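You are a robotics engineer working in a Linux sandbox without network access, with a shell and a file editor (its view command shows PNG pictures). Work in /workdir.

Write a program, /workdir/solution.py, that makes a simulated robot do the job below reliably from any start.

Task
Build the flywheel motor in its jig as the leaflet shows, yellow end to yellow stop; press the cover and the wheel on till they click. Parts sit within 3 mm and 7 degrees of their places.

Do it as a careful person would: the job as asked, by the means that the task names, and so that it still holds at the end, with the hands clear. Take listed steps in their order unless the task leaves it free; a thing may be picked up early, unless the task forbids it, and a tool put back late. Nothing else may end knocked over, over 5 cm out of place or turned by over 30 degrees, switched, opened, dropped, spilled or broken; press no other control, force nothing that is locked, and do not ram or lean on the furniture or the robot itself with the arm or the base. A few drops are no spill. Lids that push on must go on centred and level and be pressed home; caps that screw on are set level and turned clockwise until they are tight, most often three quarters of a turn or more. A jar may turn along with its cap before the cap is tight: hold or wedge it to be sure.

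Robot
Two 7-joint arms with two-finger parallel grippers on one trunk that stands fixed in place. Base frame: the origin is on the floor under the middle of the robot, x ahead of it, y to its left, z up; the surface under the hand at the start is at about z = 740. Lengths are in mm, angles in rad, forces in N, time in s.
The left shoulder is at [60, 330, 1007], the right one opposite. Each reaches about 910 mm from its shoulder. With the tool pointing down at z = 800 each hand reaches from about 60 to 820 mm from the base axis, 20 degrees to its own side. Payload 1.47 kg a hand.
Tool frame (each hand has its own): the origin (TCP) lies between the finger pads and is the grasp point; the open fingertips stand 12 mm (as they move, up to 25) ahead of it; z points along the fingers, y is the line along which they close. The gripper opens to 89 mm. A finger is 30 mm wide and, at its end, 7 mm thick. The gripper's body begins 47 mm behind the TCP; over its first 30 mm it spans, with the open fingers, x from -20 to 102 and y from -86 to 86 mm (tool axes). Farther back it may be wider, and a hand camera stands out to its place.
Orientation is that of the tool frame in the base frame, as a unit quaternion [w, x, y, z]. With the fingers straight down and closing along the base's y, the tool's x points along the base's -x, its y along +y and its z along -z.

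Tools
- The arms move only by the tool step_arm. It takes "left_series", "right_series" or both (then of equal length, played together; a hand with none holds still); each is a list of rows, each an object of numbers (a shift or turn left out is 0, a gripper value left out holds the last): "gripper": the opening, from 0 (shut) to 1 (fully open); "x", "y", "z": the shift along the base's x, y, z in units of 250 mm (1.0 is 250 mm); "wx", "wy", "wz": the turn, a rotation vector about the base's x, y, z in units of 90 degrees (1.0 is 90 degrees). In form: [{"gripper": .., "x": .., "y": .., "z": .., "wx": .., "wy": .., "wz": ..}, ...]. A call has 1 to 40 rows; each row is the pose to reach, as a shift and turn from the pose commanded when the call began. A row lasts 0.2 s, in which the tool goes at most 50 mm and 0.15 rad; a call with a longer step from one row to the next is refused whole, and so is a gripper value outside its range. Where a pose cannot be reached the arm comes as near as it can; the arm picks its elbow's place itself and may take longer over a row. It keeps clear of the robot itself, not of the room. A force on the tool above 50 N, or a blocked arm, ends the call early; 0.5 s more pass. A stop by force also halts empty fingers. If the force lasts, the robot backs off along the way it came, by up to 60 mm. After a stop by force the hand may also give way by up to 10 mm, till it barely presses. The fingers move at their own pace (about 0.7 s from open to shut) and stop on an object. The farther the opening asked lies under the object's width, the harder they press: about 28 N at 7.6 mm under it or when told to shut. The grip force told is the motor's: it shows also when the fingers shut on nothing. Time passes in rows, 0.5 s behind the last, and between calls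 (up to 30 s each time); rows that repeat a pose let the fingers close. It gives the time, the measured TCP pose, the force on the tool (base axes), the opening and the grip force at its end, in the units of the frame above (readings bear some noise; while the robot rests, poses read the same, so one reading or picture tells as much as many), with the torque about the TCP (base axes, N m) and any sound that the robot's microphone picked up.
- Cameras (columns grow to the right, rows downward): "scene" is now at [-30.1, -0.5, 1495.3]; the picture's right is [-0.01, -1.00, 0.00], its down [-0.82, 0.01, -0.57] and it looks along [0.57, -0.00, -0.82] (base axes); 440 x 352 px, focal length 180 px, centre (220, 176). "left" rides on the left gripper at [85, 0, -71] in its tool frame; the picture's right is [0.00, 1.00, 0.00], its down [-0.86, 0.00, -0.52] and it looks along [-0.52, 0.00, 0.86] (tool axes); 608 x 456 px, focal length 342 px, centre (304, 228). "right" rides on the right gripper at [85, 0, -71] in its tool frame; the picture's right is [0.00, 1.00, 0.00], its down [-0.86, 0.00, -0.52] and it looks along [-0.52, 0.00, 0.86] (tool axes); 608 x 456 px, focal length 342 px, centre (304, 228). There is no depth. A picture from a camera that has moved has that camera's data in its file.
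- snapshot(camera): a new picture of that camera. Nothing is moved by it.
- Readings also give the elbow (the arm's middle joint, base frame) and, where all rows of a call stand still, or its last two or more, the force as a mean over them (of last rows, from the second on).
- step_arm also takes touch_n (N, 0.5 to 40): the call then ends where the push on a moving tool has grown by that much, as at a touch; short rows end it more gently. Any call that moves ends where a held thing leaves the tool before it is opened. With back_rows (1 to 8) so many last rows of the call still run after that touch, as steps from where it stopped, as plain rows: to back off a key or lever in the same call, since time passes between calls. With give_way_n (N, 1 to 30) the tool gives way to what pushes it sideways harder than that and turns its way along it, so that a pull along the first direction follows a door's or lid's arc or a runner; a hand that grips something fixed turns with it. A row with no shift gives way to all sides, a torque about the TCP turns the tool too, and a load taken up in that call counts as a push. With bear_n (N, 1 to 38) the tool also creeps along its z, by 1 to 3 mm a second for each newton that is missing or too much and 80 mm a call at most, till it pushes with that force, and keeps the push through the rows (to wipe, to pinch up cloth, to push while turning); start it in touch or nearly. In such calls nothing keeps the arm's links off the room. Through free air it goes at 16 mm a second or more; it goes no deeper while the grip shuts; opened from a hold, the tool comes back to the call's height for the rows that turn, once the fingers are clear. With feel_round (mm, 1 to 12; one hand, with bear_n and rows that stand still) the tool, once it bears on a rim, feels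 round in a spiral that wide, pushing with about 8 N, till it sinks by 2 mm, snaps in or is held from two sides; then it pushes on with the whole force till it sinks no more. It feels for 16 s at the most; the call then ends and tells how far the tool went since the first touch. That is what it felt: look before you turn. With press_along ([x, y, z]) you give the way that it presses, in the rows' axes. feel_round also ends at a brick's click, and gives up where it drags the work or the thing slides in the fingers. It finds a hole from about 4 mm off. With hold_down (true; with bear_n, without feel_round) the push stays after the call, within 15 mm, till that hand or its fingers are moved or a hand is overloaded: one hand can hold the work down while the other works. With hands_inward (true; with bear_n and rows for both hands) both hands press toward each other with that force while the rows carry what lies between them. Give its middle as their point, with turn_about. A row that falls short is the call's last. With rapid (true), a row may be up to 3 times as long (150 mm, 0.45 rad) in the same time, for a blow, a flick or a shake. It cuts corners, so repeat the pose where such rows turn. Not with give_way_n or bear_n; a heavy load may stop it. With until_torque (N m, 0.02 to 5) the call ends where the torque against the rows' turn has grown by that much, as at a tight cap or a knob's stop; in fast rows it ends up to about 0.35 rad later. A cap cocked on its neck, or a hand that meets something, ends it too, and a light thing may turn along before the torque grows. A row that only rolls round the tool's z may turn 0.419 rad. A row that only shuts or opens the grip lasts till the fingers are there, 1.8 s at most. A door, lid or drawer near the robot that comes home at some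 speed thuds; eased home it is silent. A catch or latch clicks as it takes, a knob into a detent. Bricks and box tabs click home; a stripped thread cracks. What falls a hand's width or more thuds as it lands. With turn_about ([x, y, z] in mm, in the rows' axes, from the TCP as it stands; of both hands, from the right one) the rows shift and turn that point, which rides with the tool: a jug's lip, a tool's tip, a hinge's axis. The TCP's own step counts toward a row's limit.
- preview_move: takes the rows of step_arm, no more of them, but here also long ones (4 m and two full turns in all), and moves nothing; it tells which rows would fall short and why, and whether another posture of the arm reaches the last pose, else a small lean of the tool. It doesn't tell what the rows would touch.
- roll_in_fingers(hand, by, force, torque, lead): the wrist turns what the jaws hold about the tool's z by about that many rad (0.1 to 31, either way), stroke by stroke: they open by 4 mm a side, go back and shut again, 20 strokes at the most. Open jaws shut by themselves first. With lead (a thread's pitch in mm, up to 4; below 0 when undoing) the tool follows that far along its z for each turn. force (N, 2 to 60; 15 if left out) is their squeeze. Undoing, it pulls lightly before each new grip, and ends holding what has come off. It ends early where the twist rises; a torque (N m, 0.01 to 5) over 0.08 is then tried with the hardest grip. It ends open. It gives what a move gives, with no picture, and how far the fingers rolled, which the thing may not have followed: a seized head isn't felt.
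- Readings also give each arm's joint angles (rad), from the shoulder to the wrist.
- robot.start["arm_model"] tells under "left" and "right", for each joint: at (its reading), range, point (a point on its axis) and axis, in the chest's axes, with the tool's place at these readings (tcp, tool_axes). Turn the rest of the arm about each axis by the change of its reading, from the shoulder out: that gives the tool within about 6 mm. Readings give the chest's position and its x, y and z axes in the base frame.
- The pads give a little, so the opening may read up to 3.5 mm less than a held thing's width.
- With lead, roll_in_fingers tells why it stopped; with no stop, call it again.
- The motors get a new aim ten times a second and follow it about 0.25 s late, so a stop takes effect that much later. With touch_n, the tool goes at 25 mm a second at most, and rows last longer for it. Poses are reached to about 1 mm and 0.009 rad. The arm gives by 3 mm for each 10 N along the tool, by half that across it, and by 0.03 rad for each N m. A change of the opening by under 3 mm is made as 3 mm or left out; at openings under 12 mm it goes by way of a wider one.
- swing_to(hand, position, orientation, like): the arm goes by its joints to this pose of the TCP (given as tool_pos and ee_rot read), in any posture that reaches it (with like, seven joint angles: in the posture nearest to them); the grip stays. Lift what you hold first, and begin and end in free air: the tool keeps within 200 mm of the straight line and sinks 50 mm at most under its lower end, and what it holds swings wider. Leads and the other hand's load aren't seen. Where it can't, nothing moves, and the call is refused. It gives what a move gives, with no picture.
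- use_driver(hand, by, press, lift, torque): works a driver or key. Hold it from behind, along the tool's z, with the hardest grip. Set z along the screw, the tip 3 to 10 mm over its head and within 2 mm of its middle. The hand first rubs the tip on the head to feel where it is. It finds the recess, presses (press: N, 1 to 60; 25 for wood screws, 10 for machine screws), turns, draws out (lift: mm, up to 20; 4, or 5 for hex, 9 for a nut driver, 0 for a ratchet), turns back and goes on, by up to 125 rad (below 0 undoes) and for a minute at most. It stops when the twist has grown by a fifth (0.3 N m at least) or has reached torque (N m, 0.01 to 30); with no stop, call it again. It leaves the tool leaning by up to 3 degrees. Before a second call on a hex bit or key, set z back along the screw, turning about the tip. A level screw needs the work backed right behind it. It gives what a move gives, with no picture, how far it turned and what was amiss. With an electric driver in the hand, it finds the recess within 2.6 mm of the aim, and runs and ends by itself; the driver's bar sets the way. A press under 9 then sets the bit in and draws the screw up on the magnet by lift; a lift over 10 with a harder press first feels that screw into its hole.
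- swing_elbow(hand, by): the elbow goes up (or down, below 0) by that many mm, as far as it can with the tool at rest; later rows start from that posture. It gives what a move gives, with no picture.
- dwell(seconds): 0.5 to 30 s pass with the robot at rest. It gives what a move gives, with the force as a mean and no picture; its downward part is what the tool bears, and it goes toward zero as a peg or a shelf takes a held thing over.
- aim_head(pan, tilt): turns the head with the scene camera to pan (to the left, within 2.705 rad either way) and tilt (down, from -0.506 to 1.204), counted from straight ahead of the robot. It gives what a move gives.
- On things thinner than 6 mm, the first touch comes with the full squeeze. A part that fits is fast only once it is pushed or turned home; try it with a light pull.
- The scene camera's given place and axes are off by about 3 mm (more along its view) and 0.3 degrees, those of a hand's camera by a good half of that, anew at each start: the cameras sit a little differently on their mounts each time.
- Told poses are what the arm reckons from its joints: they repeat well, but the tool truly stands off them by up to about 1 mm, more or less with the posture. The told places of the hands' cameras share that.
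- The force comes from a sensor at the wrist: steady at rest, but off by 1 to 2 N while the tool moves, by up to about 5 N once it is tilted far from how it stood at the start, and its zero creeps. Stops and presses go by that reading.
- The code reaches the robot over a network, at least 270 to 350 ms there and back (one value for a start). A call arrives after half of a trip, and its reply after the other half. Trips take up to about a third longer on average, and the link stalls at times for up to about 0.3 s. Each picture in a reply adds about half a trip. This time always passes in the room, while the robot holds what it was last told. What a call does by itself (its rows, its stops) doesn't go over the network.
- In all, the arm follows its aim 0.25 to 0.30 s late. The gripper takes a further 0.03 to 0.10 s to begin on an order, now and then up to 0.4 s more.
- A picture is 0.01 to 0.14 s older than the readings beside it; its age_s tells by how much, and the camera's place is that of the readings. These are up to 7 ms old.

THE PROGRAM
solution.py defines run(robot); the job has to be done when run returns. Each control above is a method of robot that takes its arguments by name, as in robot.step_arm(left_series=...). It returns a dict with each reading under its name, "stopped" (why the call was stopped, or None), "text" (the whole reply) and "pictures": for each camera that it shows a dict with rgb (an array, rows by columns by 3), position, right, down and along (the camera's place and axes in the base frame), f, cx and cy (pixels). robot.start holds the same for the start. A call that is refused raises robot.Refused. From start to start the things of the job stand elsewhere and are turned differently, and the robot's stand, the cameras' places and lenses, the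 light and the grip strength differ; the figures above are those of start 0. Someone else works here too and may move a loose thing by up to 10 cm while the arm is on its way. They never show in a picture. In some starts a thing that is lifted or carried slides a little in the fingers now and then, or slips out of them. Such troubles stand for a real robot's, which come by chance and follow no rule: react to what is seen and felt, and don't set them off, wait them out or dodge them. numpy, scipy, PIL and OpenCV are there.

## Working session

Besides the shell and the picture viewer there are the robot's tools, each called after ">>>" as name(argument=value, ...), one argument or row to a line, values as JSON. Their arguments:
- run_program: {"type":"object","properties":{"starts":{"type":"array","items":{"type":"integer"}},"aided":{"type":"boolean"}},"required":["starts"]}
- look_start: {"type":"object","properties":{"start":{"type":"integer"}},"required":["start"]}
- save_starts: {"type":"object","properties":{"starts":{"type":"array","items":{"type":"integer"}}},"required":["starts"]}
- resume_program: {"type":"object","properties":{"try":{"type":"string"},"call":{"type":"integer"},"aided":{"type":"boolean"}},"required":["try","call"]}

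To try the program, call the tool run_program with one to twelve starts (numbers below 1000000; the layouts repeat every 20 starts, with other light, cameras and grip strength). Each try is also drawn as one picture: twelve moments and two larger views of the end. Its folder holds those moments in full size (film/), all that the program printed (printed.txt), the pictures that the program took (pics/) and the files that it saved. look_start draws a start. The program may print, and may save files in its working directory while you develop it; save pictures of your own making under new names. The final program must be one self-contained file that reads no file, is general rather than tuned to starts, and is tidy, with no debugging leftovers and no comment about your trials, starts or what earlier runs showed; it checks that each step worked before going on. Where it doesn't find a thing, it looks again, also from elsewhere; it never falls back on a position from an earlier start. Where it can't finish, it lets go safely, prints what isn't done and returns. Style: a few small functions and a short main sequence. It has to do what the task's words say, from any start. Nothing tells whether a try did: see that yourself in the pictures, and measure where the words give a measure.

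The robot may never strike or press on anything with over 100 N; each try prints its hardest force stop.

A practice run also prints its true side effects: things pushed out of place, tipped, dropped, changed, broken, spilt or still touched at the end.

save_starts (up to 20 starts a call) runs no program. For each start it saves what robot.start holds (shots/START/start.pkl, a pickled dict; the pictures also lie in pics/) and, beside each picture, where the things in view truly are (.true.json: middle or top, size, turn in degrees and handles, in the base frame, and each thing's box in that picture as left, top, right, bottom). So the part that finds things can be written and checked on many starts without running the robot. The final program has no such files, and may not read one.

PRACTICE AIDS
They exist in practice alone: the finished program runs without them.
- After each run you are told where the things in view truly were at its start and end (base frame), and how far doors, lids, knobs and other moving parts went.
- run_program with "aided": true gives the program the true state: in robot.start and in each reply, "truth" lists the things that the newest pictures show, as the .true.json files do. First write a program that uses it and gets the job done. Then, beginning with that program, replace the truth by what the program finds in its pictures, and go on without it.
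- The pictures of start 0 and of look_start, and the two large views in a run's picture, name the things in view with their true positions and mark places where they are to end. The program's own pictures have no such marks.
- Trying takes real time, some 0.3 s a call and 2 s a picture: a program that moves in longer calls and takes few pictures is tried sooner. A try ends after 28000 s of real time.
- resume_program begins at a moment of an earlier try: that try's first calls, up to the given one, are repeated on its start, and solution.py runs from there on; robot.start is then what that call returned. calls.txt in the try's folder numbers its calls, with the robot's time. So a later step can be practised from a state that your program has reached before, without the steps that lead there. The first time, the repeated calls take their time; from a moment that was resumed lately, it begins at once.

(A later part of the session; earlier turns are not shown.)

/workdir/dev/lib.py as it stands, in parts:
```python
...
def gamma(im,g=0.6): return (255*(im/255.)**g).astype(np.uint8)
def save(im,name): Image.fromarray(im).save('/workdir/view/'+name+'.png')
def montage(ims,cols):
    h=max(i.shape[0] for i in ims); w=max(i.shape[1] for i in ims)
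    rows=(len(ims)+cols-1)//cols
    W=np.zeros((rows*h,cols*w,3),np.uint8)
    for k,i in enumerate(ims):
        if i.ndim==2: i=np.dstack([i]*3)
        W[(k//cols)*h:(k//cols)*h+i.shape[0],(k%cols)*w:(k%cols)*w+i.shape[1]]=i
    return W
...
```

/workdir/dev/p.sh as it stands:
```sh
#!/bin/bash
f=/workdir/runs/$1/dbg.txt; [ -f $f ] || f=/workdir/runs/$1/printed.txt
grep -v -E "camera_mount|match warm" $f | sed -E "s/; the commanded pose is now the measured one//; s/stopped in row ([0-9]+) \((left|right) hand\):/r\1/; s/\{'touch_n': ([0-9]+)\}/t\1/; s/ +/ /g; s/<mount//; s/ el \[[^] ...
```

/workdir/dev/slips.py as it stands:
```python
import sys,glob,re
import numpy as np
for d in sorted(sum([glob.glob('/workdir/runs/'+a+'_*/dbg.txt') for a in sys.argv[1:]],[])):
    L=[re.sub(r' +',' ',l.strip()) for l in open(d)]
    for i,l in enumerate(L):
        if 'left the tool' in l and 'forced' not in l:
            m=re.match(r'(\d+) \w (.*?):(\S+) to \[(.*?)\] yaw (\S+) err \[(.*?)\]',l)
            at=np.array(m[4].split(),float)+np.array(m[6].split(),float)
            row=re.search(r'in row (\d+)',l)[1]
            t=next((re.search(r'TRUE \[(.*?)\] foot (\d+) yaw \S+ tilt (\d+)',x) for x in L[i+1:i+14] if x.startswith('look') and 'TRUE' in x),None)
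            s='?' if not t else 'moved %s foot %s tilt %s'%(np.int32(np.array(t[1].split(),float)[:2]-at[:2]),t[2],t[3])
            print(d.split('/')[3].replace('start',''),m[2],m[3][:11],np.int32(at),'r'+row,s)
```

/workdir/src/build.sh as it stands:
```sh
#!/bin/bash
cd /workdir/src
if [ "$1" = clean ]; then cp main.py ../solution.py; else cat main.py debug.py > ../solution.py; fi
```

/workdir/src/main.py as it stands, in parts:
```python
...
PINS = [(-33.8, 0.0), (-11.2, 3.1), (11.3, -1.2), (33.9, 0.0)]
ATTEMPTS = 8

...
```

```bash
cd /workdir; python3 dev/slips.py 053 | head -5; dev/p.sh 053_start702 | grep -E "case" | grep -v -E "toppled|travel|search<|PARK|:inspect<locate to" | cut -c1-175 | head -70
```

```text
053_702 case carry<inser [528 103 804] r10 moved [17  8] foot 740 tilt 0
053_702 case carry<inser [510  96 805] r13 moved [16  3] foot 740 tilt 0
053_702 case carry<lay_d [555 115 803] r7 moved [-13  -7] foot 740 tilt 0
053_702 case carry<inser [499 -90 803] r15 moved [ 5 -3] foot 756 tilt 0
053_704 collar carry<inser [540  46 830] r4 moved [-13  -1] foot 740 tilt 0
 look 1 case:survey TRUE [579 129 755] foot 740 yaw 26 tilt 0
 37 l case:level<park<search to [ 428.8 59.6 1000.2] yaw 90.0 err [-0.5 -0.1 0.2] F [0.0, 0.0, 0.0] op 88.9/0 
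 search case [578.31 130.36 740. 25. ]
 look 4 case:inspect<locate TRUE [579 129 755] foot 740 yaw 26 tilt 0
 look 5 case:inspect<locate TRUE [579 129 755] foot 740 yaw 26 tilt 0
 measure case [577.75 128.67 740. 26.03]
 53 l case:straddle<pick to [577.7 128.7 810.2] yaw 26.0 err [0.5 0.3 0.1] F [-0.1, 0.1, 0.3] op 68.0/0 
 58 l case:level<straddle<pick to [577.7 128.7 763.8] yaw 26.0 err [-0. -0.1 0.1] F [0.0, -0.2, 0.0] op 68.0/0 t5 
 60 l case:grip<pick to [577.7 128.7 763.8] yaw 26.0 err [-0. -0.1 0.2] F [0.0, -0.3, 0.2] op 53.9/28 {'lean': np.float64(0.0)} 
 pick case [ 0.07 0. -23.9 0. ]
 62 l case:level<carry<insert to [577.7 128.7 803.9] yaw 26.0 err [-0.3 0.4 0.4] F [0.2, 0.0, -0.1] op 53.9/28 
 65 l case:carry<insert to [396.7 39.7 803.9] yaw 93.0 err [131.8 64.1 0.9] F [0.7, -0.4, 0.1] op 0.0/23 STOP r10 the held thing left the tool 
 insert case False
 lay_down case False
 look 6 case:inspect<locate TRUE [546 112 755] foot 740 yaw 71 tilt 0
 look 7 case:inspect<locate TRUE [546 112 755] foot 740 yaw 71 tilt 0
 measure case [544.39 111.71 737.9 251.1 ]
 look 8 case:inspect<locate TRUE [546 112 755] foot 740 yaw 71 tilt 0
 look 9 case:inspect<locate TRUE [546 112 755] foot 740 yaw 71 tilt 0
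 measure case [544.84 111.46 737.75 70.76]
 90 l case:straddle<pick to [544.8 111.5 807.8] yaw 70.8 err [-0.4 -0.1 0.2] F [0.1, -0.1, 0.2] op 68.0/0 
 95 l case:level<straddle<pick to [544.8 111.5 761.5] yaw 70.8 err [-0.4 0.2 0.7] F [0.2, -0.4, 0.1] op 68.0/0 t5 
 96 l case:grip<pick to [544.8 111.5 761.5] yaw 70.8 err [-0.4 0.2 -0.4] F [0.0, -0.1, 0.1] op 53.9/28 {'lean': np.float64(0.0)} 
 pick case [ -0.09 -0. -24.45 0. ]
 99 l case:level<carry<lay_down to [544.8 111.5 804.5] yaw 70.8 err [-0.2 0.1 0. ] F [0.2, -0.2, -0.2] op 53.9/28 
 101 l case:carry<lay_down to [577.8 128.7 804.5] yaw 26.0 err [ 0.4 0.2 -0.6] F [0.1, -0.4, -0.3] op 53.9/28 
 109 l case:level<lower<lay_down to [577.8 128.7 749.5] yaw 26.0 err [ 0.4 0.3 12. ] F [0.5, -0.1, 0.7] op 53.9/28 t4 STOP r32 touch 
 lay_down case True
 110 l case:grip<release to [577.8 128.7 761.5] yaw 26.0 err [0.4 0.3 0. ] F [0.5, -0.1, 0.2] op 65.1/0 {'lean': np.float64(0.0)} 
 120 l case:level<park<search to [429. 59.9 999.8] yaw 90.1 err [ 0.2 0.1 -0.2] F [0.3, -0.2, 0.3] op 88.9/0 
 search case [578.93 130.4 740. 25. ]
 look 12 case:inspect<locate TRUE [580 129 755] foot 740 yaw 26 tilt 0
 look 13 case:inspect<locate TRUE [580 129 755] foot 740 yaw 26 tilt 0
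 measure case [578.22 129.07 740. 26.32]
 136 l case:straddle<pick to [578.2 129.1 810. ] yaw 26.3 err [0.9 0.2 0.2] F [0.2, -0.1, 0.0] op 68.0/0 
 141 l case:level<straddle<pick to [578.2 129.1 763.8] yaw 26.3 err [0.2 0.2 0.2] F [0.1, -0.1, 0.3] op 68.0/0 t5 
 142 l case:grip<pick to [578.2 129.1 763.8] yaw 26.3 err [0.2 0.2 0.4] F [0.3, -0.2, 0.1] op 53.9/28 {'lean': np.float64(0.0)} 
 pick case [ -0.27 -0. -24. 0. ]
 145 l case:level<carry<insert to [578.2 129.1 804. ] yaw 26.3 err [ 0.9 -0.3 0.5] F [0.2, -0.1, -0.4] op 53.9/27 
 148 l case:carry<insert to [396.7 39.3 804. ] yaw 116.9 err [114.2 56.8 1. ] F [0.4, 0.0, 0.3] op 0.0/23 STOP r13 the held thing left the tool 
 insert case False
 lay_down case False
 look 14 case:inspect<locate TRUE [527 100 755] foot 740 yaw 107 tilt 0
 look 15 case:inspect<locate TRUE [527 100 755] foot 740 yaw 107 tilt 0
 measure case [526.17 99.93 739.61 107.15]
 look 16 case:inspect<locate TRUE [527 100 755] foot 740 yaw 107 tilt 0
 look 17 case:inspect<locate TRUE [527 100 755] foot 740 yaw 107 tilt 0
 measure case [526.4 99.75 738.54 107.19]
 173 l case:straddle<pick to [526.4 99.8 809.5] yaw 107.2 err [-0.3 -0.3 -0.3] F [0.2, -0.4, 0.1] op 68.0/0 
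 178 l case:level<straddle<pick to [526.4 99.8 762.3] yaw 107.2 err [ 0.2 -0.2 -0.4] F [0.1, -0.4, 0.1] op 68.0/0 t5 
 180 l case:grip<pick to [526.4 99.8 762.3] yaw 107.2 err [ 0.1 -0.3 -0.1] F [0.2, -0.4, 0.1] op 53.9/28 {'lean': np.float64(0.0)} 
 pick case [ 0.2 0. -23.36 0. ]
 182 l case:level<carry<lay_down to [526.4 99.8 803.4] yaw 107.2 err [ 0.3 -0.2 0.5] F [0.3, -0.3, -0.5] op 53.9/28 
 184 l case:carry<lay_down to [578. 129. 803.4] yaw 62.4 err [-22.9 -13.9 -0.2] F [0.2, -0.6, 0.2] op 0.0/20 STOP r7 the held thing left the tool 
 lay_down case False
 look 18 case:inspect<locate TRUE [542 108 755] foot 740 yaw 84 tilt 0
 look 19 case:inspect<locate TRUE [542 108 755] foot 740 yaw 84 tilt 0
 measure case [540.68 108.15 739.95 84.36]
 look 20 case:inspect<locate TRUE [542 108 755] foot 740 yaw 84 tilt 0
 look 21 case:inspect<locate TRUE [542 108 755] foot 740 yaw 84 tilt 0
 measure case [541.29 107.24 737.89 83.77]
 207 l case:straddle<pick to [541.3 107.2 809.9] yaw 83.8 err [-0.3 -0.3 0.1] F [-0.1, -0.1, -0.2] op 67.5/0 
 211 l case:level<straddle<pick to [541.3 107.2 761.7] yaw 83.8 err [ 0.2 -0. 0.9] F [0.2, -0.2, 0.1] op 67.5/0 t5 
 213 l case:grip<pick to [541.3 107.2 761.7] yaw 83.8 err [ 0.4 -0. 1. ] F [-0.2, 0.0, 2.6] op 53.9/28 {'lean': np.float64(0.0)} 
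 pick case [ 0.02 0. -24.71 0. ]
 215 l case:level<carry<lay_down to [541.3 107.2 804.7] yaw 83.8 err [-0.3 0.4 0.5] F [0.5, -0.5, -0.4] op 53.9/28 
 218 l case:carry<lay_down to [578.2 129.1 804.7] yaw 26.3 err [0.2 0.5 0.1] F [0.3, -0.3, -0.4] op 53.9/28 
 225 l case:level<lower<lay_down to [578.2 129.1 749.7] yaw 26.3 err [ 0.4 -0.2 12.7] F [0.0, 0.0, 0.5] op 53.9/27 t4 STOP r31 touch 
 lay_down case True
 227 l case:grip<release to [578.2 129.1 762.4] yaw 26.3 err [ 0.4 -0.2 0. ] F [0.1, -0.1, 0.1] op 64.9/0 {'lean': np.float64(0.0)} 
```

```bash
cd /workdir/src; sed -i 's/^ATTEMPTS = 8/ATTEMPTS = 14/' main.py; ./build.sh clean; cd ..; python3 -m pyflakes solution.py 2>&1 | head; python3 -c "import solution"; grep -n -E "open\(|pickle|truth|print\(" solution.py; grep -n "#" solution.py; ls runs | sed 's/.*start//' | sort -n | uniq | tail -15 | tr '\n' ' '
```

```text
python3.13: No module named pyflakes
729:        print(f"Stopped: {trouble}. Not mounted:", ", ".join(part.name for part in to_do))
16:# ---------------------------------------------------------------- the things
22:# kind: what it looks like; rest: the level it lies on; grip: the fingertips' height on it;
23:# width: where it is gripped; seat: its place in the case; entry: how far along the jig from there
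24:# it comes in (0: from the side); low and high: the levels at which it clears what lies on the table
25:# and what stands in the jig.
38:# The grips that stand a toppled part up: the height on it, the hand's yaw, and its lean before and after.
41:# A patch of one tint: its height on the thing, its size (a diameter, or length and width) and
42:# the widths of the bands inside and outside its edge that are compared.
55:# What gives a round part's axis exactly, also between the fingers.
63:# The hole that shows on top of a standing collar, and of an upturned wheel.
71:# The boxes whose outlines give an oblong thing's pose exactly.
78:# What tells the two ends apart (the yellow stop, the yellow end, the hole), and its x.
85:# Each tint is a function of the logs of red/green, blue/green and brightness, less the table's.
102:# ---------------------------------------------------------------- the hand and its camera, in tool axes
109:# An elbow-up posture of the parked arm, from which the wrist has room to turn.
111:# The outline of one open finger, and the part of the picture that it fills.
117:# From where a part is looked for in turn: how far ahead of and before its expected place, how
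118:# high, and how far round that place.
153:# ---------------------------------------------------------------- seeing
321:        mark = LOOKS["collar"][0] if part.kind == "collar" else MARKS[part.kind]  # Its hole may be hidden.
323:    # A shadow at one end draws the match along the part, so the outline is also fitted from either side.
340:# ---------------------------------------------------------------- moving
471:# ---------------------------------------------------------------- the steps
546:        reach = 30 if part.kind == "gear" and near is not lost_at else 70  # The other gear may lie close by.
572:    if hand.opening < (1 if part.kind == "case" else part.width - 3):  # The case may be lifted by its pins.
630:    # A part that has slid down in the fingers is seated with the hand still high.
716 720 723 734 738 1000 1021 1042 1063 1084 1105 1126 1147 1168 1189 
```

>>> run_program(
  starts=[2000,2021,2042,2063,2084,2105,2126,2147,2168,2189],
)

```text
start 2000: the program ran to its end; ended at 515 s after 241 calls; force stops 0; side effects: none; picture: runs/054_start2000/film.png
truly, at the start (base frame, mm): motor case middle [421.0, -2.0, 755.0], turned -55.0 degrees; flywheel middle [492.0, -183.0, 751.0], turned -59.0 degrees; double gear middle [525.0, -233.0, 750.0], turned -19.0 degrees; double gear middle [435.0, -220.0, 750.0], turned 21.0 degrees; drive gear middle [553.0, -286.0, 757.0], turned 61.0 degrees; collar middle [462.0, -267.0, 750.0], turned -59.0 degrees; motor cover middle [534.0, 202.0, 756.0], turned 123.0 degrees; road wheel middle [494.0, -317.0, 751.0], turned -59.0 degrees; gear tray middle [495.0, -251.0, 748.0], turned -59.0 degrees
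truly, at the end (base frame, mm): motor case middle [550.0, 10.0, 765.0], turned -90.0 degrees; drive gear middle [550.0, -24.0, 784.0], turned 61.0 degrees; motor cover middle [550.0, 11.0, 769.0], turned -90.0 degrees; road wheel middle [550.0, -24.0, 794.0], turned -59.0 degrees; gear tray middle [495.0, -251.0, 748.0], turned -59.0 degrees

start 2021: the program ran to its end; ended at 530 s after 241 calls; force stops 0; side effects: none; picture: runs/054_start2021/film.png
truly, at the start (base frame, mm): motor case middle [573.0, 144.0, 755.0], turned 103.0 degrees; flywheel middle [584.0, -246.0, 751.0], turned -94.0 degrees; double gear middle [581.0, -306.0, 750.0], turned -54.0 degrees; double gear middle [516.0, -243.0, 750.0], turned -14.0 degrees; drive gear middle [573.0, -366.0, 757.0], turned 26.0 degrees; collar middle [511.0, -298.0, 750.0], turned -94.0 degrees; motor cover middle [540.0, 279.0, 756.0], turned 8.0 degrees; road wheel middle [507.0, -356.0, 751.0], turned -94.0 degrees; gear tray middle [546.0, -303.0, 748.0], turned -94.0 degrees
truly, at the end (base frame, mm): motor case middle [550.0, -40.0, 765.0], turned -90.0 degrees; flywheel middle [550.0, -7.0, 761.0], turned -95.0 degrees; double gear middle [549.0, -52.0, 772.0], turned -55.0 degrees; double gear middle [554.0, -29.0, 767.0], turned -15.0 degrees; motor cover middle [550.0, -40.0, 769.0], turned -90.0 degrees; road wheel middle [551.0, -75.0, 794.0], turned -95.0 degrees

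start 2042: the program ran to its end; ended at 514 s after 240 calls; force stops 0; side effects: none; picture: runs/054_start2042/film.png
truly, at the start (base frame, mm): motor case middle [579.0, 129.0, 755.0], turned 26.0 degrees; flywheel middle [440.0, -279.0, 751.0], turned -71.0 degrees; double gear middle [461.0, -335.0, 750.0], turned -31.0 degrees; double gear middle [376.0, -303.0, 750.0], turned 9.0 degrees; drive gear middle [477.0, -393.0, 757.0], turned 49.0 degrees; collar middle [393.0, -355.0, 750.0], turned -71.0 degrees; motor cover middle [400.0, 77.0, 756.0], turned -21.0 degrees; road wheel middle [413.0, -411.0, 751.0], turned -71.0 degrees; gear tray middle [428.0, -346.0, 748.0], turned -71.0 degrees; leaflet middle [761.0, -206.0, 873.0], turned -104.0 degrees
truly, at the end (base frame, mm): motor case middle [500.0, -90.0, 765.0], turned -90.0 degrees; double gear middle [499.0, -101.0, 772.0], turned -31.0 degrees; double gear middle [503.0, -79.0, 767.0], turned 9.0 degrees; motor cover middle [500.0, -90.0, 769.0], turned -90.0 degrees; road wheel middle [500.0, -124.0, 794.0], turned -72.0 degrees; gear tray middle [428.0, -346.0, 748.0], turned -71.0 degrees

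start 2063: the program ran to its end; ended at 500 s after 233 calls; force stops 0; side effects: none; picture: runs/054_start2063/film.png
truly, at the start (base frame, mm): motor case middle [540.0, 305.0, 755.0], turned 156.0 degrees; flywheel middle [606.0, -159.0, 751.0], turned -109.0 degrees; double gear middle [589.0, -217.0, 750.0], turned -69.0 degrees; double gear middle [541.0, -139.0, 750.0], turned -29.0 degrees; drive gear middle [567.0, -273.0, 757.0], turned 11.0 degrees; collar middle [523.0, -191.0, 750.0], turned -109.0 degrees; motor cover middle [513.0, 154.0, 756.0], turned 64.0 degrees; road wheel middle [505.0, -247.0, 751.0], turned -109.0 degrees; gear tray middle [556.0, -206.0, 748.0], turned -109.0 degrees
truly, at the end (base frame, mm): motor case middle [600.0, 10.0, 765.0], turned -90.0 degrees; double gear middle [599.0, -1.0, 772.0], turned -69.0 degrees; double gear middle [604.0, 21.0, 767.0], turned -28.0 degrees; drive gear middle [600.0, -24.0, 784.0], turned 12.0 degrees; motor cover middle [600.0, 10.0, 769.0], turned -90.0 degrees; road wheel middle [600.0, -24.0, 794.0], turned -109.0 degrees

start 2084: the program ran to its end; ended at 487 s after 238 calls; force stops 0; side effects: none; picture: runs/054_start2084/film.png
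truly, at the start (base frame, mm): motor case middle [594.0, 216.0, 755.0], turned -1.0 degrees; flywheel middle [672.0, -216.0, 751.0], turned -125.0 degrees; double gear middle [639.0, -266.0, 750.0], turned -85.0 degrees; double gear middle [615.0, -178.0, 750.0], turned -45.0 degrees; drive gear middle [602.0, -313.0, 757.0], turned -5.0 degrees; collar middle [583.0, -223.0, 750.0], turned -125.0 degrees; motor cover middle [475.0, 318.0, 756.0], turned -151.0 degrees; road wheel middle [549.0, -271.0, 751.0], turned -125.0 degrees; gear tray middle [610.0, -246.0, 748.0], turned -125.0 degrees
truly, at the end (base frame, mm): motor case middle [601.0, 10.0, 765.0], turned -90.0 degrees; double gear middle [599.0, -2.0, 772.0], turned -86.0 degrees; double gear middle [603.0, 21.0, 767.0], turned -46.0 degrees; drive gear middle [600.0, -24.0, 784.0], turned -7.0 degrees; motor cover middle [601.0, 10.0, 769.0], turned -90.0 degrees; road wheel middle [600.0, -24.0, 794.0], turned -125.0 degrees

start 2105: the program ran to its end; ended at 522 s after 241 calls; force stops 0; side effects: none; picture: runs/054_start2105/film.png
truly, at the start (base frame, mm): motor case middle [584.0, 415.0, 755.0], turned -34.0 degrees; flywheel middle [598.0, -63.0, 751.0], turned -95.0 degrees; double gear middle [594.0, -123.0, 750.0], turned -55.0 degrees; double gear middle [530.0, -59.0, 750.0], turned -15.0 degrees; drive gear middle [586.0, -183.0, 757.0], turned 25.0 degrees; collar middle [524.0, -114.0, 750.0], turned -95.0 degrees; motor cover middle [429.0, 248.0, 756.0], turned 143.0 degrees; road wheel middle [519.0, -173.0, 751.0], turned -95.0 degrees; gear tray middle [559.0, -120.0, 748.0], turned -95.0 degrees
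truly, at the end (base frame, mm): motor case middle [550.0, 111.0, 765.0], turned -90.0 degrees; motor cover middle [550.0, 111.0, 769.0], turned -90.0 degrees; road wheel middle [551.0, 76.0, 794.0], turned -95.0 degrees

start 2126: the program ran to its end; ended at 524 s after 248 calls; force stops 0; side effects: none; picture: runs/054_start2126/film.png
truly, at the start (base frame, mm): motor case middle [556.0, 304.0, 755.0], turned 171.0 degrees; flywheel middle [549.0, -180.0, 751.0], turned -87.0 degrees; double gear middle [554.0, -240.0, 750.0], turned -47.0 degrees; double gear middle [481.0, -185.0, 750.0], turned -7.0 degrees; drive gear middle [555.0, -300.0, 757.0], turned 33.0 degrees; collar middle [483.0, -240.0, 750.0], turned -87.0 degrees; motor cover middle [407.0, 92.0, 756.0], turned 116.0 degrees; road wheel middle [488.0, -299.0, 751.0], turned -87.0 degrees; gear tray middle [519.0, -241.0, 748.0], turned -87.0 degrees; leaflet middle [793.0, 37.0, 873.0], turned -80.0 degrees
truly, at the end (base frame, mm): motor case middle [551.0, 60.0, 765.0], turned -90.0 degrees; motor cover middle [551.0, 60.0, 769.0], turned -90.0 degrees; road wheel middle [551.0, 26.0, 794.0], turned -87.0 degrees

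start 2147: the program ran to its end; ended at 538 s after 251 calls; force stops 0; side effects: none; picture: runs/054_start2147/film.png
truly, at the start (base frame, mm): motor case middle [572.0, 229.0, 755.0], turned 103.0 degrees; flywheel middle [555.0, -205.0, 751.0], turned -98.0 degrees; double gear middle [549.0, -264.0, 750.0], turned -58.0 degrees; double gear middle [487.0, -197.0, 750.0], turned -18.0 degrees; drive gear middle [538.0, -323.0, 757.0], turned 22.0 degrees; collar middle [479.0, -252.0, 750.0], turned -98.0 degrees; motor cover middle [359.0, 198.0, 756.0], turned 109.0 degrees; road wheel middle [472.0, -310.0, 751.0], turned -98.0 degrees; gear tray middle [514.0, -259.0, 748.0], turned -98.0 degrees; leaflet middle [773.0, 11.0, 873.0], turned -99.0 degrees
truly, at the end (base frame, mm): motor case middle [500.0, 10.0, 765.0], turned -90.0 degrees; motor cover middle [500.0, 10.0, 769.0], turned -90.0 degrees; road wheel middle [501.0, -24.0, 794.0], turned -98.0 degrees; gear tray middle [514.0, -259.0, 748.0], turned -98.0 degrees

start 2168: the program ran to its end; ended at 621 s after 277 calls; force stops 0; side effects: none; picture: runs/054_start2168/film.png
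truly, at the start (base frame, mm): motor case middle [567.0, 331.0, 755.0], turned 102.0 degrees; flywheel middle [572.0, -117.0, 751.0], turned -69.0 degrees; double gear middle [596.0, -172.0, 750.0], turned -29.0 degrees; double gear middle [510.0, -144.0, 750.0], turned 11.0 degrees; drive gear middle [615.0, -230.0, 757.0], turned 51.0 degrees; collar middle [529.0, -195.0, 750.0], turned -69.0 degrees; motor cover middle [464.0, 40.0, 756.0], turned 164.0 degrees; road wheel middle [551.0, -250.0, 751.0], turned -69.0 degrees; gear tray middle [563.0, -185.0, 748.0], turned -69.0 degrees
truly, at the end (base frame, mm): motor case middle [601.0, 60.0, 765.0], turned -90.0 degrees; flywheel middle [600.0, 94.0, 761.0], turned -68.0 degrees; double gear middle [604.0, 71.0, 767.0], turned -28.0 degrees; double gear middle [599.0, 48.0, 772.0], turned 13.0 degrees; drive gear middle [601.0, 26.0, 784.0], turned 52.0 degrees; collar middle [600.0, 94.0, 775.0], turned -68.0 degrees; motor cover middle [601.0, 60.0, 769.0], turned -90.0 degrees; road wheel middle [601.0, 26.0, 794.0], turned -69.0 degrees

start 2189: the program ran to its end; ended at 529 s after 241 calls; force stops 0; side effects: none; picture: runs/054_start2189/film.png
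truly, at the start (base frame, mm): motor case middle [598.0, 153.0, 755.0], turned 41.0 degrees; flywheel middle [524.0, -254.0, 751.0], turned -106.0 degrees; double gear middle [510.0, -312.0, 750.0], turned -66.0 degrees; double gear middle [459.0, -237.0, 750.0], turned -26.0 degrees; drive gear middle [490.0, -369.0, 757.0], turned 14.0 degrees; collar middle [442.0, -289.0, 750.0], turned -106.0 degrees; motor cover middle [427.0, 34.0, 756.0], turned 77.0 degrees; road wheel middle [427.0, -346.0, 751.0], turned -106.0 degrees; gear tray middle [476.0, -302.0, 748.0], turned -106.0 degrees
truly, at the end (base frame, mm): motor case middle [550.0, -90.0, 765.0], turned -90.0 degrees; flywheel middle [550.0, -56.0, 761.0], turned -108.0 degrees; double gear middle [549.0, -101.0, 772.0], turned -66.0 degrees; double gear middle [554.0, -79.0, 767.0], turned -26.0 degrees; collar middle [551.0, -56.0, 775.0], turned -108.0 degrees; motor cover middle [550.0, -90.0, 769.0], turned -90.0 degrees; road wheel middle [551.0, -124.0, 794.0], turned -106.0 degrees; gear tray middle [476.0, -302.0, 748.0], turned -106.0 degrees
```

>>> run_program(
  starts=[2210,2231,2252,2273,2294,2315,2336,2357,2378,2399],
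)

```text
start 2210: the program ran to its end; ended at 533 s after 248 calls; force stops 0; side effects: none; picture: runs/055_start2210/film.png
truly, at the start (base frame, mm): motor case middle [563.0, 328.0, 755.0], turned 109.0 degrees; flywheel middle [607.0, -217.0, 751.0], turned -105.0 degrees; double gear middle [593.0, -275.0, 750.0], turned -65.0 degrees; double gear middle [541.0, -201.0, 750.0], turned -25.0 degrees; drive gear middle [574.0, -332.0, 757.0], turned 15.0 degrees; collar middle [525.0, -254.0, 750.0], turned -105.0 degrees; motor cover middle [429.0, 1.0, 756.0], turned 64.0 degrees; road wheel middle [510.0, -311.0, 751.0], turned -105.0 degrees; gear tray middle [559.0, -266.0, 748.0], turned -105.0 degrees
truly, at the end (base frame, mm): motor case middle [551.0, 10.0, 765.0], turned -90.0 degrees; flywheel middle [551.0, 43.0, 761.0], turned -107.0 degrees; double gear middle [549.0, -2.0, 772.0], turned -66.0 degrees; drive gear middle [551.0, -25.0, 784.0], turned 13.0 degrees; collar middle [551.0, 44.0, 775.0], turned -100.0 degrees; motor cover middle [551.0, 10.0, 769.0], turned -90.0 degrees; road wheel middle [551.0, -25.0, 794.0], turned -106.0 degrees

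start 2231: the program ran to its end; ended at 488 s after 234 calls; force stops 0; side effects: none; picture: runs/055_start2231/film.png
truly, at the start (base frame, mm): motor case middle [452.0, 329.0, 755.0], turned 6.0 degrees; flywheel middle [555.0, -182.0, 751.0], turned -112.0 degrees; double gear middle [534.0, -238.0, 750.0], turned -72.0 degrees; double gear middle [492.0, -157.0, 750.0], turned -32.0 degrees; drive gear middle [509.0, -292.0, 757.0], turned 8.0 degrees; collar middle [470.0, -208.0, 750.0], turned -112.0 degrees; motor cover middle [430.0, 165.0, 756.0], turned 156.0 degrees; road wheel middle [448.0, -263.0, 751.0], turned -112.0 degrees; gear tray middle [502.0, -224.0, 748.0], turned -112.0 degrees; leaflet middle [808.0, 10.0, 873.0], turned -74.0 degrees
truly, at the end (base frame, mm): motor case middle [551.0, 10.0, 765.0], turned -90.0 degrees; drive gear middle [551.0, -24.0, 784.0], turned 8.0 degrees; motor cover middle [551.0, 10.0, 769.0], turned -90.0 degrees; road wheel middle [551.0, -24.0, 794.0], turned -113.0 degrees; gear tray middle [502.0, -224.0, 748.0], turned -112.0 degrees

start 2252: the program ran to its end; ended at 488 s after 234 calls; force stops 0; side effects: none; picture: runs/055_start2252/film.png
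truly, at the start (base frame, mm): motor case middle [707.0, 221.0, 755.0], turned 67.0 degrees; flywheel middle [651.0, -160.0, 751.0], turned -79.0 degrees; double gear middle [664.0, -219.0, 750.0], turned -39.0 degrees; double gear middle [584.0, -175.0, 750.0], turned 1.0 degrees; drive gear middle [673.0, -278.0, 757.0], turned 41.0 degrees; collar middle [594.0, -230.0, 750.0], turned -79.0 degrees; motor cover middle [486.0, 181.0, 756.0], turned 173.0 degrees; road wheel middle [606.0, -287.0, 751.0], turned -79.0 degrees; gear tray middle [630.0, -226.0, 748.0], turned -79.0 degrees
truly, at the end (base frame, mm): motor case middle [601.0, 10.0, 765.0], turned -90.0 degrees; double gear middle [603.0, 21.0, 767.0], turned -38.0 degrees; double gear middle [599.0, -1.0, 772.0], turned 1.0 degrees; drive gear middle [601.0, -24.0, 784.0], turned 41.0 degrees; motor cover middle [601.0, 10.0, 769.0], turned -90.0 degrees; road wheel middle [601.0, -24.0, 794.0], turned -79.0 degrees

start 2273: the program ran to its end; ended at 506 s after 241 calls; force stops 0; side effects: none; picture: runs/055_start2273/film.png
truly, at the start (base frame, mm): motor case middle [411.0, 84.0, 755.0], turned -129.0 degrees; flywheel middle [596.0, -161.0, 751.0], turned -106.0 degrees; double gear middle [582.0, -219.0, 750.0], turned -66.0 degrees; double gear middle [530.0, -144.0, 750.0], turned -26.0 degrees; drive gear middle [563.0, -276.0, 757.0], turned 14.0 degrees; collar middle [514.0, -197.0, 750.0], turned -106.0 degrees; motor cover middle [589.0, 315.0, 756.0], turned 57.0 degrees; road wheel middle [499.0, -254.0, 751.0], turned -106.0 degrees; gear tray middle [548.0, -210.0, 748.0], turned -106.0 degrees
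truly, at the end (base frame, mm): motor case middle [551.0, 60.0, 765.0], turned -90.0 degrees; motor cover middle [551.0, 60.0, 769.0], turned -90.0 degrees; road wheel middle [551.0, 26.0, 794.0], turned -106.0 degrees

start 2294: the program ran to its end; ended at 540 s after 252 calls; force stops 0; side effects: none; picture: runs/055_start2294/film.png
truly, at the start (base frame, mm): motor case middle [673.0, 247.0, 755.0], turned 9.0 degrees; flywheel middle [675.0, -178.0, 751.0], turned -98.0 degrees; double gear middle [668.0, -237.0, 750.0], turned -58.0 degrees; drive gear middle [657.0, -296.0, 757.0], turned 22.0 degrees; collar middle [598.0, -225.0, 750.0], turned -98.0 degrees; motor cover middle [479.0, 223.0, 756.0], turned -129.0 degrees; road wheel middle [591.0, -283.0, 751.0], turned -98.0 degrees; blue cub middle [569.0, -650.0, 762.0], turned -90.0 degrees; yellow cub middle [569.0, -700.0, 762.0], turned -76.0 degrees; cub tray middle [570.0, -700.0, 748.0], turned -90.0 degrees; header card middle [723.0, -690.0, 801.0], turned -90.0 degrees; leaflet middle [886.0, 118.0, 873.0], turned -88.0 degrees
truly, at the end (base frame, mm): motor case middle [600.0, 10.0, 765.0], turned -90.0 degrees; double gear middle [599.0, -2.0, 772.0], turned -58.0 degrees; double gear middle [603.0, 21.0, 767.0], turned -19.0 degrees; drive gear middle [601.0, -24.0, 784.0], turned 22.0 degrees; motor cover middle [600.0, 10.0, 769.0], turned -90.0 degrees; road wheel middle [601.0, -24.0, 794.0], turned -103.0 degrees

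start 2315: the program ran to its end; ended at 519 s after 237 calls; force stops 0; side effects: none; picture: runs/055_start2315/film.png
truly, at the start (base frame, mm): motor case middle [527.0, 246.0, 755.0], turned -109.0 degrees; flywheel middle [541.0, -271.0, 751.0], turned -101.0 degrees; double gear middle [532.0, -330.0, 750.0], turned -61.0 degrees; double gear middle [474.0, -260.0, 750.0], turned -21.0 degrees; drive gear middle [518.0, -389.0, 757.0], turned 19.0 degrees; collar middle [463.0, -314.0, 750.0], turned -101.0 degrees; motor cover middle [499.0, 76.0, 756.0], turned 50.0 degrees; road wheel middle [453.0, -372.0, 751.0], turned -101.0 degrees; gear tray middle [497.0, -324.0, 748.0], turned -101.0 degrees; leaflet middle [804.0, -39.0, 873.0], turned -92.0 degrees
truly, at the end (base frame, mm): motor case middle [550.0, -90.0, 765.0], turned -90.0 degrees; flywheel middle [550.0, -56.0, 761.0], turned -101.0 degrees; double gear middle [554.0, -79.0, 767.0], turned -62.0 degrees; double gear middle [549.0, -101.0, 772.0], turned -21.0 degrees; collar middle [551.0, -56.0, 775.0], turned -101.0 degrees; motor cover middle [550.0, -90.0, 769.0], turned -90.0 degrees; road wheel middle [551.0, -124.0, 794.0], turned -101.0 degrees; gear tray middle [498.0, -324.0, 748.0], turned -101.0 degrees

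start 2336: the program ran to its end; ended at 535 s after 282 calls; force stops 0; side effects: none; picture: runs/055_start2336/film.png
truly, at the start (base frame, mm): motor case middle [608.0, 138.0, 755.0], turned 104.0 degrees; flywheel middle [569.0, -271.0, 751.0], turned -97.0 degrees; double gear middle [563.0, -331.0, 750.0], turned -57.0 degrees; double gear middle [501.0, -264.0, 750.0], turned -17.0 degrees; drive gear middle [553.0, -390.0, 757.0], turned 23.0 degrees; collar middle [493.0, -318.0, 750.0], turned -97.0 degrees; motor cover middle [457.0, 219.0, 756.0], turned 75.0 degrees; road wheel middle [487.0, -377.0, 751.0], turned -97.0 degrees; gear tray middle [529.0, -326.0, 748.0], turned -97.0 degrees; leaflet middle [840.0, -129.0, 873.0], turned -92.0 degrees
truly, at the end (base frame, mm): motor case middle [550.0, -40.0, 765.0], turned -90.0 degrees; flywheel middle [551.0, -6.0, 761.0], turned -98.0 degrees; double gear middle [553.0, -29.0, 767.0], turned -58.0 degrees; double gear middle [495.0, -251.0, 760.0], turned -90.0 degrees; drive gear middle [553.0, -390.0, 757.0], turned 23.0 degrees; collar middle [493.0, -318.0, 750.0], turned -97.0 degrees; motor cover middle [457.0, 219.0, 756.0], turned 75.0 degrees; road wheel middle [487.0, -377.0, 751.0], turned -97.0 degrees; gear tray middle [528.0, -326.0, 748.0], turned -97.0 degrees
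Stopped: the second gear cannot be made out. Not mounted: second gear, drive gear, collar, cover, wheel

start 2357: the program ran to its end; ended at 693 s after 326 calls; force stops 0; side effects: none; picture: runs/055_start2357/film.png
truly, at the start (base frame, mm): motor case middle [665.0, 140.0, 755.0], turned -81.0 degrees; flywheel middle [596.0, -268.0, 751.0], turned -78.0 degrees; double gear middle [611.0, -326.0, 750.0], turned -38.0 degrees; double gear middle [530.0, -284.0, 750.0], turned 2.0 degrees; drive gear middle [621.0, -385.0, 757.0], turned 42.0 degrees; collar middle [541.0, -338.0, 750.0], turned -78.0 degrees; motor cover middle [437.0, 65.0, 756.0], turned 119.0 degrees; road wheel middle [555.0, -395.0, 751.0], turned -78.0 degrees; gear tray middle [577.0, -333.0, 748.0], turned -78.0 degrees
truly, at the end (base frame, mm): motor case middle [550.0, -40.0, 765.0], turned -90.0 degrees; flywheel middle [550.0, -6.0, 761.0], turned -69.0 degrees; double gear middle [553.0, -29.0, 767.0], turned -37.0 degrees; double gear middle [549.0, -52.0, 772.0], turned 13.0 degrees; motor cover middle [550.0, -40.0, 769.0], turned -90.0 degrees; road wheel middle [551.0, -74.0, 794.0], turned -78.0 degrees

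start 2378: the program ran to its end; ended at 527 s after 249 calls; force stops 0; side effects: none; picture: runs/055_start2378/film.png
truly, at the start (base frame, mm): motor case middle [466.0, 101.0, 755.0], turned -44.0 degrees; flywheel middle [641.0, -203.0, 751.0], turned -90.0 degrees; double gear middle [644.0, -263.0, 750.0], turned -50.0 degrees; double gear middle [573.0, -206.0, 750.0], turned -10.0 degrees; drive gear middle [641.0, -323.0, 757.0], turned 30.0 degrees; collar middle [573.0, -261.0, 750.0], turned -90.0 degrees; motor cover middle [582.0, 254.0, 756.0], turned -54.0 degrees; road wheel middle [574.0, -320.0, 751.0], turned -90.0 degrees; gear tray middle [609.0, -264.0, 748.0], turned -90.0 degrees
truly, at the end (base frame, mm): motor case middle [600.0, 10.0, 765.0], turned -90.0 degrees; double gear middle [603.0, 20.0, 767.0], turned -50.0 degrees; double gear middle [599.0, -2.0, 772.0], turned -10.0 degrees; drive gear middle [600.0, -25.0, 784.0], turned 33.0 degrees; motor cover middle [600.0, 10.0, 769.0], turned -90.0 degrees; road wheel middle [600.0, -25.0, 794.0], turned -90.0 degrees

start 2399: the program ran to its end; ended at 862 s after 377 calls; force stops 0; side effects: none; picture: runs/055_start2399/film.png
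truly, at the start (base frame, mm): motor case middle [533.0, 174.0, 755.0], turned 13.0 degrees; flywheel middle [578.0, -222.0, 751.0], turned -106.0 degrees; double gear middle [564.0, -280.0, 750.0], turned -66.0 degrees; double gear middle [512.0, -206.0, 750.0], turned -26.0 degrees; drive gear middle [545.0, -337.0, 757.0], turned 14.0 degrees; collar middle [496.0, -258.0, 750.0], turned -106.0 degrees; motor cover middle [422.0, 53.0, 756.0], turned 70.0 degrees; road wheel middle [481.0, -315.0, 751.0], turned -106.0 degrees; gear tray middle [530.0, -271.0, 748.0], turned -106.0 degrees; leaflet middle [800.0, 53.0, 873.0], turned -87.0 degrees
truly, at the end (base frame, mm): motor case middle [550.0, -41.0, 765.0], turned -90.0 degrees; flywheel middle [550.0, -7.0, 761.0], turned -107.0 degrees; double gear middle [548.0, -52.0, 772.0], turned -66.0 degrees; double gear middle [553.0, -30.0, 767.0], turned -25.0 degrees; drive gear middle [549.0, -75.0, 784.0], turned 16.0 degrees; motor cover middle [550.0, -41.0, 769.0], turned -90.0 degrees; road wheel middle [549.0, -75.0, 795.0], turned -104.0 degrees; gear tray middle [530.0, -271.0, 748.0], turned -106.0 degrees
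```

```bash
cd /workdir; ls runs/054_start2168; head -c 1500 runs/054_start2168/calls.txt; echo; cat runs/054_start2168/printed.txt; cat $(ls runs/054_start2168/pics/*.json | tail -1)
```

```text
calls.txt
film
film.png
pics
printed.txt
solution.py
1 1.5 s step_arm
2 4.0 s step_arm
3 5.8 s swing_to
4 7.5 s step_arm
5 10.0 s step_arm
6 12.0 s swing_to
7 13.3 s aim_head
8 13.8 s snapshot
9 15.4 s aim_head
10 15.7 s snapshot
11 19.8 s step_arm
12 20.1 s snapshot
13 22.2 s step_arm
14 22.6 s snapshot
15 25.1 s step_arm
16 25.5 s snapshot
17 27.6 s step_arm
18 28.0 s snapshot
19 30.1 s step_arm
20 32.6 s step_arm
21 34.4 s swing_to
22 37.5 s step_arm
23 39.2 s step_arm
24 39.5 s snapshot
25 42.5 s step_arm
26 42.8 s snapshot
27 44.7 s step_arm
28 46.8 s step_arm
29 47.2 s snapshot
30 49.3 s step_arm
31 49.7 s snapshot
32 51.8 s step_arm
33 54.5 s step_arm
34 56.2 s swing_to
35 59.1 s step_arm
36 60.8 s step_arm
37 61.2 s snapshot
38 64.1 s step_arm
39 64.4 s snapshot
40 67.1 s step_arm
41 71.7 s step_arm
42 73.6 s step_arm
43 75.9 s step_arm
44 81.9 s step_arm
45 84.4 s step_arm
46 88.3 s step_arm
47 94.0 s step_arm
48 95.7 s step_arm
49 97.5 s step_arm
50 104.9 s step_arm
51 106.7 s swing_to
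52 110.5 s step_arm
53 110.9 s snapshot
54 113.6 s step_arm
55 114.0 s snapshot
56 116.2 s step_arm
57 116.6 s snapshot
58 118.7 s step_arm
59 119.1 s snapshot
60 121.2 s step_arm
61 121.7 s snapshot
62 124.4 s step_arm
63 124.8 s snapshot
64 126.9 s step_arm
65 127.3 s snapshot
66 129.7 s step_arm
67 130.0 s snapshot
68 132.1 s step_arm
69 132.5 s snapshot
70 134.3 s step_arm
71 137.1 s step_arm
72 139.0 s swing_to
73 142.3 s step_arm
74 144.0 s step_arm
75 144.4 s snapshot
76 147.3 s step_arm
77 147.8 s snapshot
78 149.5 s step_arm
79
{"position": [550.6, -165.1, 838.4], "right": [1.0, -0.0003, -0.0001], "down": [-0.0003, -0.8572, 0.5149], "along": [-0.0002, -0.5149, -0.8572], "f": 341.5, "cx": 304.0, "cy": 228.0, "age_s": 0.026}
```

```bash
cd /workdir/dev; cat > pics.py <<'E'
import sys,glob,cv2,json,numpy as np
from lib import *
run=sys.argv[1]; fs=sorted(glob.glob(f'/workdir/runs/{run}/pics/*.png'))
a,b=int(sys.argv[2]),int(sys.argv[3]); W=int(sys.argv[4]); sc=float(sys.argv[5])
ims=[]
for k,f in list(enumerate(fs))[a:b]:
    im=cv2.resize(gamma(cv2.imread(f)[:,:,::-1],0.7),(608,456)).copy(); cv2.putText(im,f"{k} {f.split('/')[-1][:-4]}",(5,35),0,1.2,(255,0,0),3); ims.append(im)
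print(len(fs)); save(cv2.resize(montage(ims,W),None,fx=sc,fy=sc,interpolation=cv2.INTER_AREA),'a')
E
python3 pics.py 055_start2336 20 62 7 0.42
```

```text
86
```

View /workdir/view/a.png

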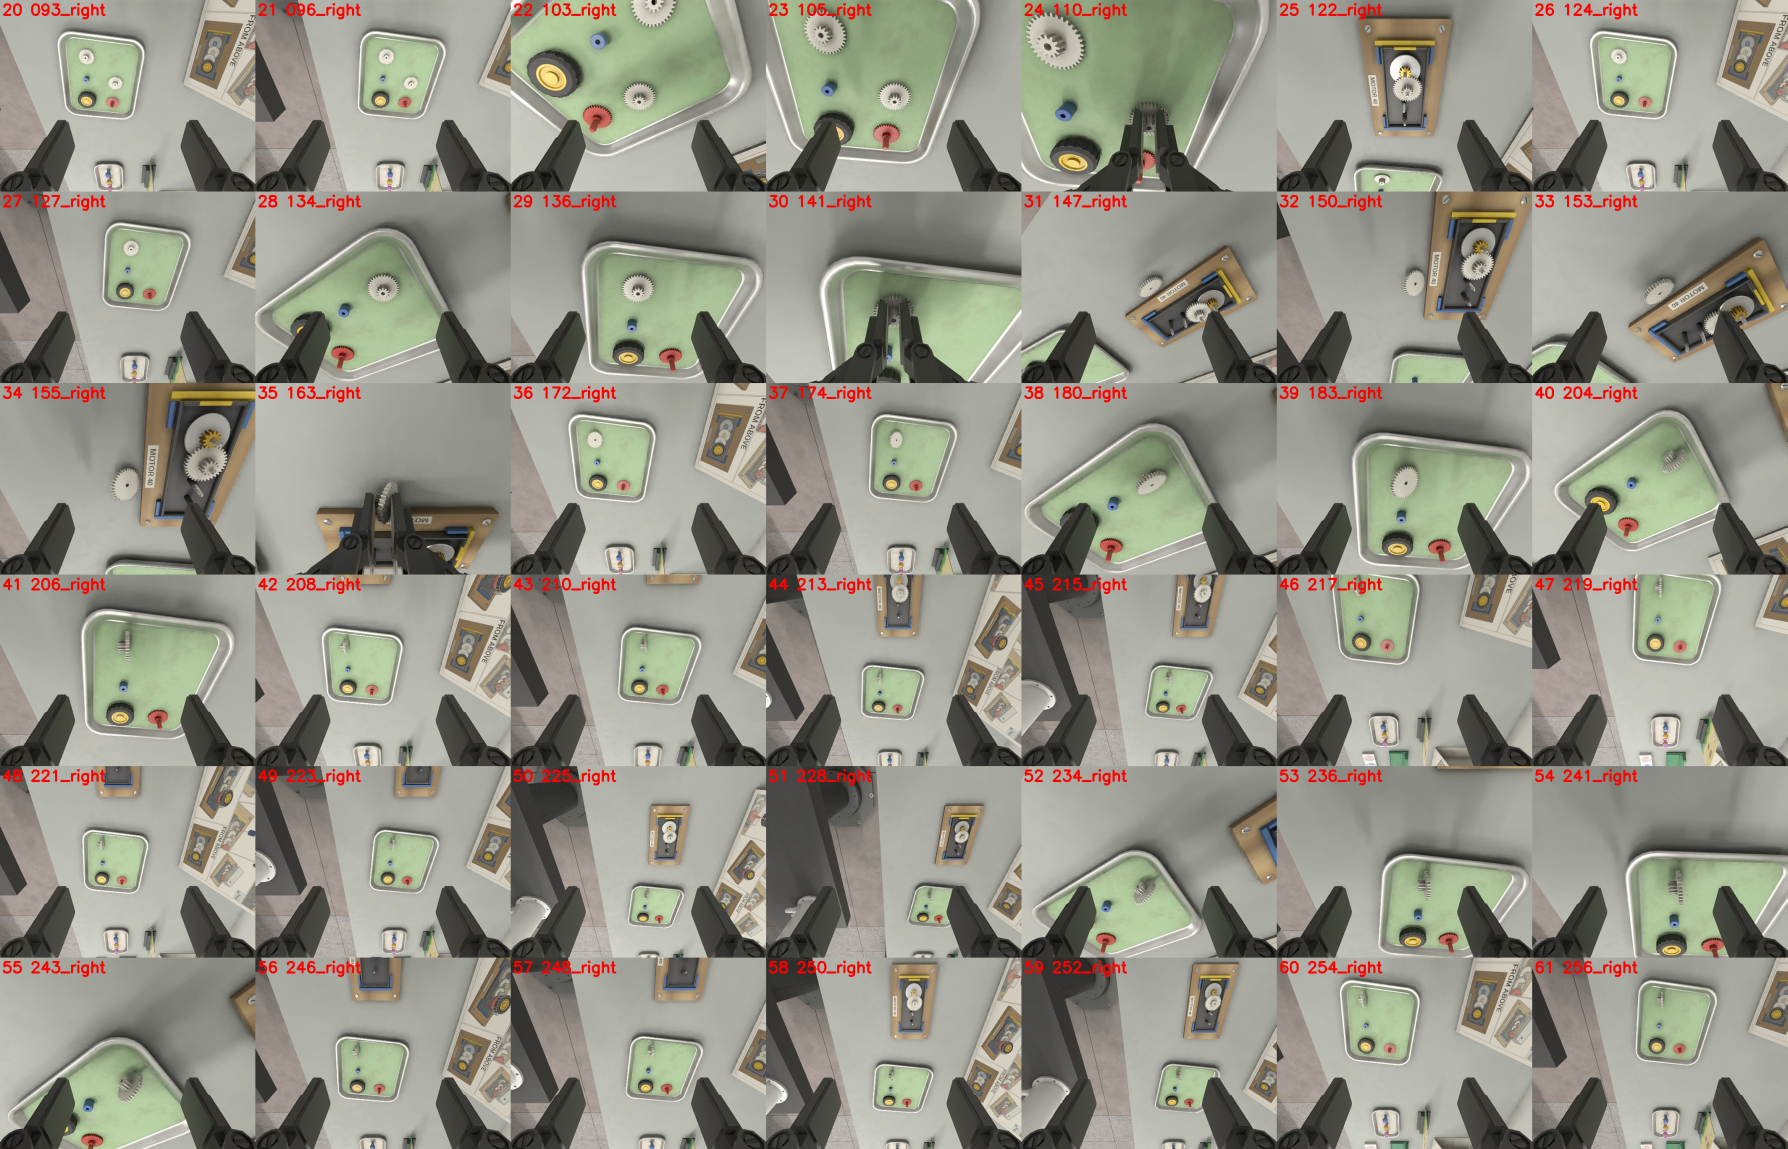

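```bash
cd /workdir; R=$(ls runs | cut -c1-3 | sort -u | awk '$1>=20' | tr '\n' ' '); python3 dev/slips.py $R 2>/dev/null > /tmp/sl.txt; wc -l /tmp/sl.txt; for p in case flywheel "first gear" "second gear" "drive gear" collar cover wheel; do echo "$p: $(grep -c "_[0-9]* $p " /tmp/sl.txt) slips; tilts: $(grep "_[0-9]* $p " /tmp/sl.txt | sed 's/.*tilt //' | sort -n | tr '\n' ' ')"; done; cat dev/slips.py | head -30
```

```text
33 /tmp/sl.txt
case: 14 slips; tilts: 0 0 0 0 0 0 0 0 0 8 12 12 020_112 case carry<inser [654 114 804] r15 ? 39 
flywheel: 5 slips; tilts: 0 0 020_14 flywheel carry<inser [643 -85 820] r5 ? 020_2 flywheel carry<inser [ 471 -166  821] r6 ? 176 
first gear: 2 slips; tilts: 0 23 
second gear: 1 slips; tilts: 0 
drive gear: 1 slips; tilts: 122 
collar: 1 slips; tilts: 0 
cover: 6 slips; tilts: 0 0 0 0 0 020_12 cover carry<inser [512 141 839] r4 ? 
wheel: 3 slips; tilts: 0 0 180 
import sys,glob,re
import numpy as np
for d in sorted(sum([glob.glob('/workdir/runs/'+a+'_*/dbg.txt') for a in sys.argv[1:]],[])):
    L=[re.sub(r' +',' ',l.strip()) for l in open(d)]
    for i,l in enumerate(L):
        if 'left the tool' in l and 'forced' not in l:
            m=re.match(r'(\d+) \w (.*?):(\S+) to \[(.*?)\] yaw (\S+) err \[(.*?)\]',l)
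            at=np.array(m[4].split(),float)+np.array(m[6].split(),float)
            row=re.search(r'in row (\d+)',l)[1]
            t=next((re.search(r'TRUE \[(.*?)\] foot (\d+) yaw \S+ tilt (\d+)',x) for x in L[i+1:i+14] if x.startswith('look') and 'TRUE' in x),None)
            s='?' if not t else 'moved %s foot %s tilt %s'%(np.int32(np.array(t[1].split(),float)[:2]-at[:2]),t[2],t[3])
            print(d.split('/')[3].replace('start',''),m[2],m[3][:11],np.int32(at),'r'+row,s)
```

```bash
cd /workdir/dev; python3 pics.py 055_start2399 0 200 12 0.25
```

```text
82
```

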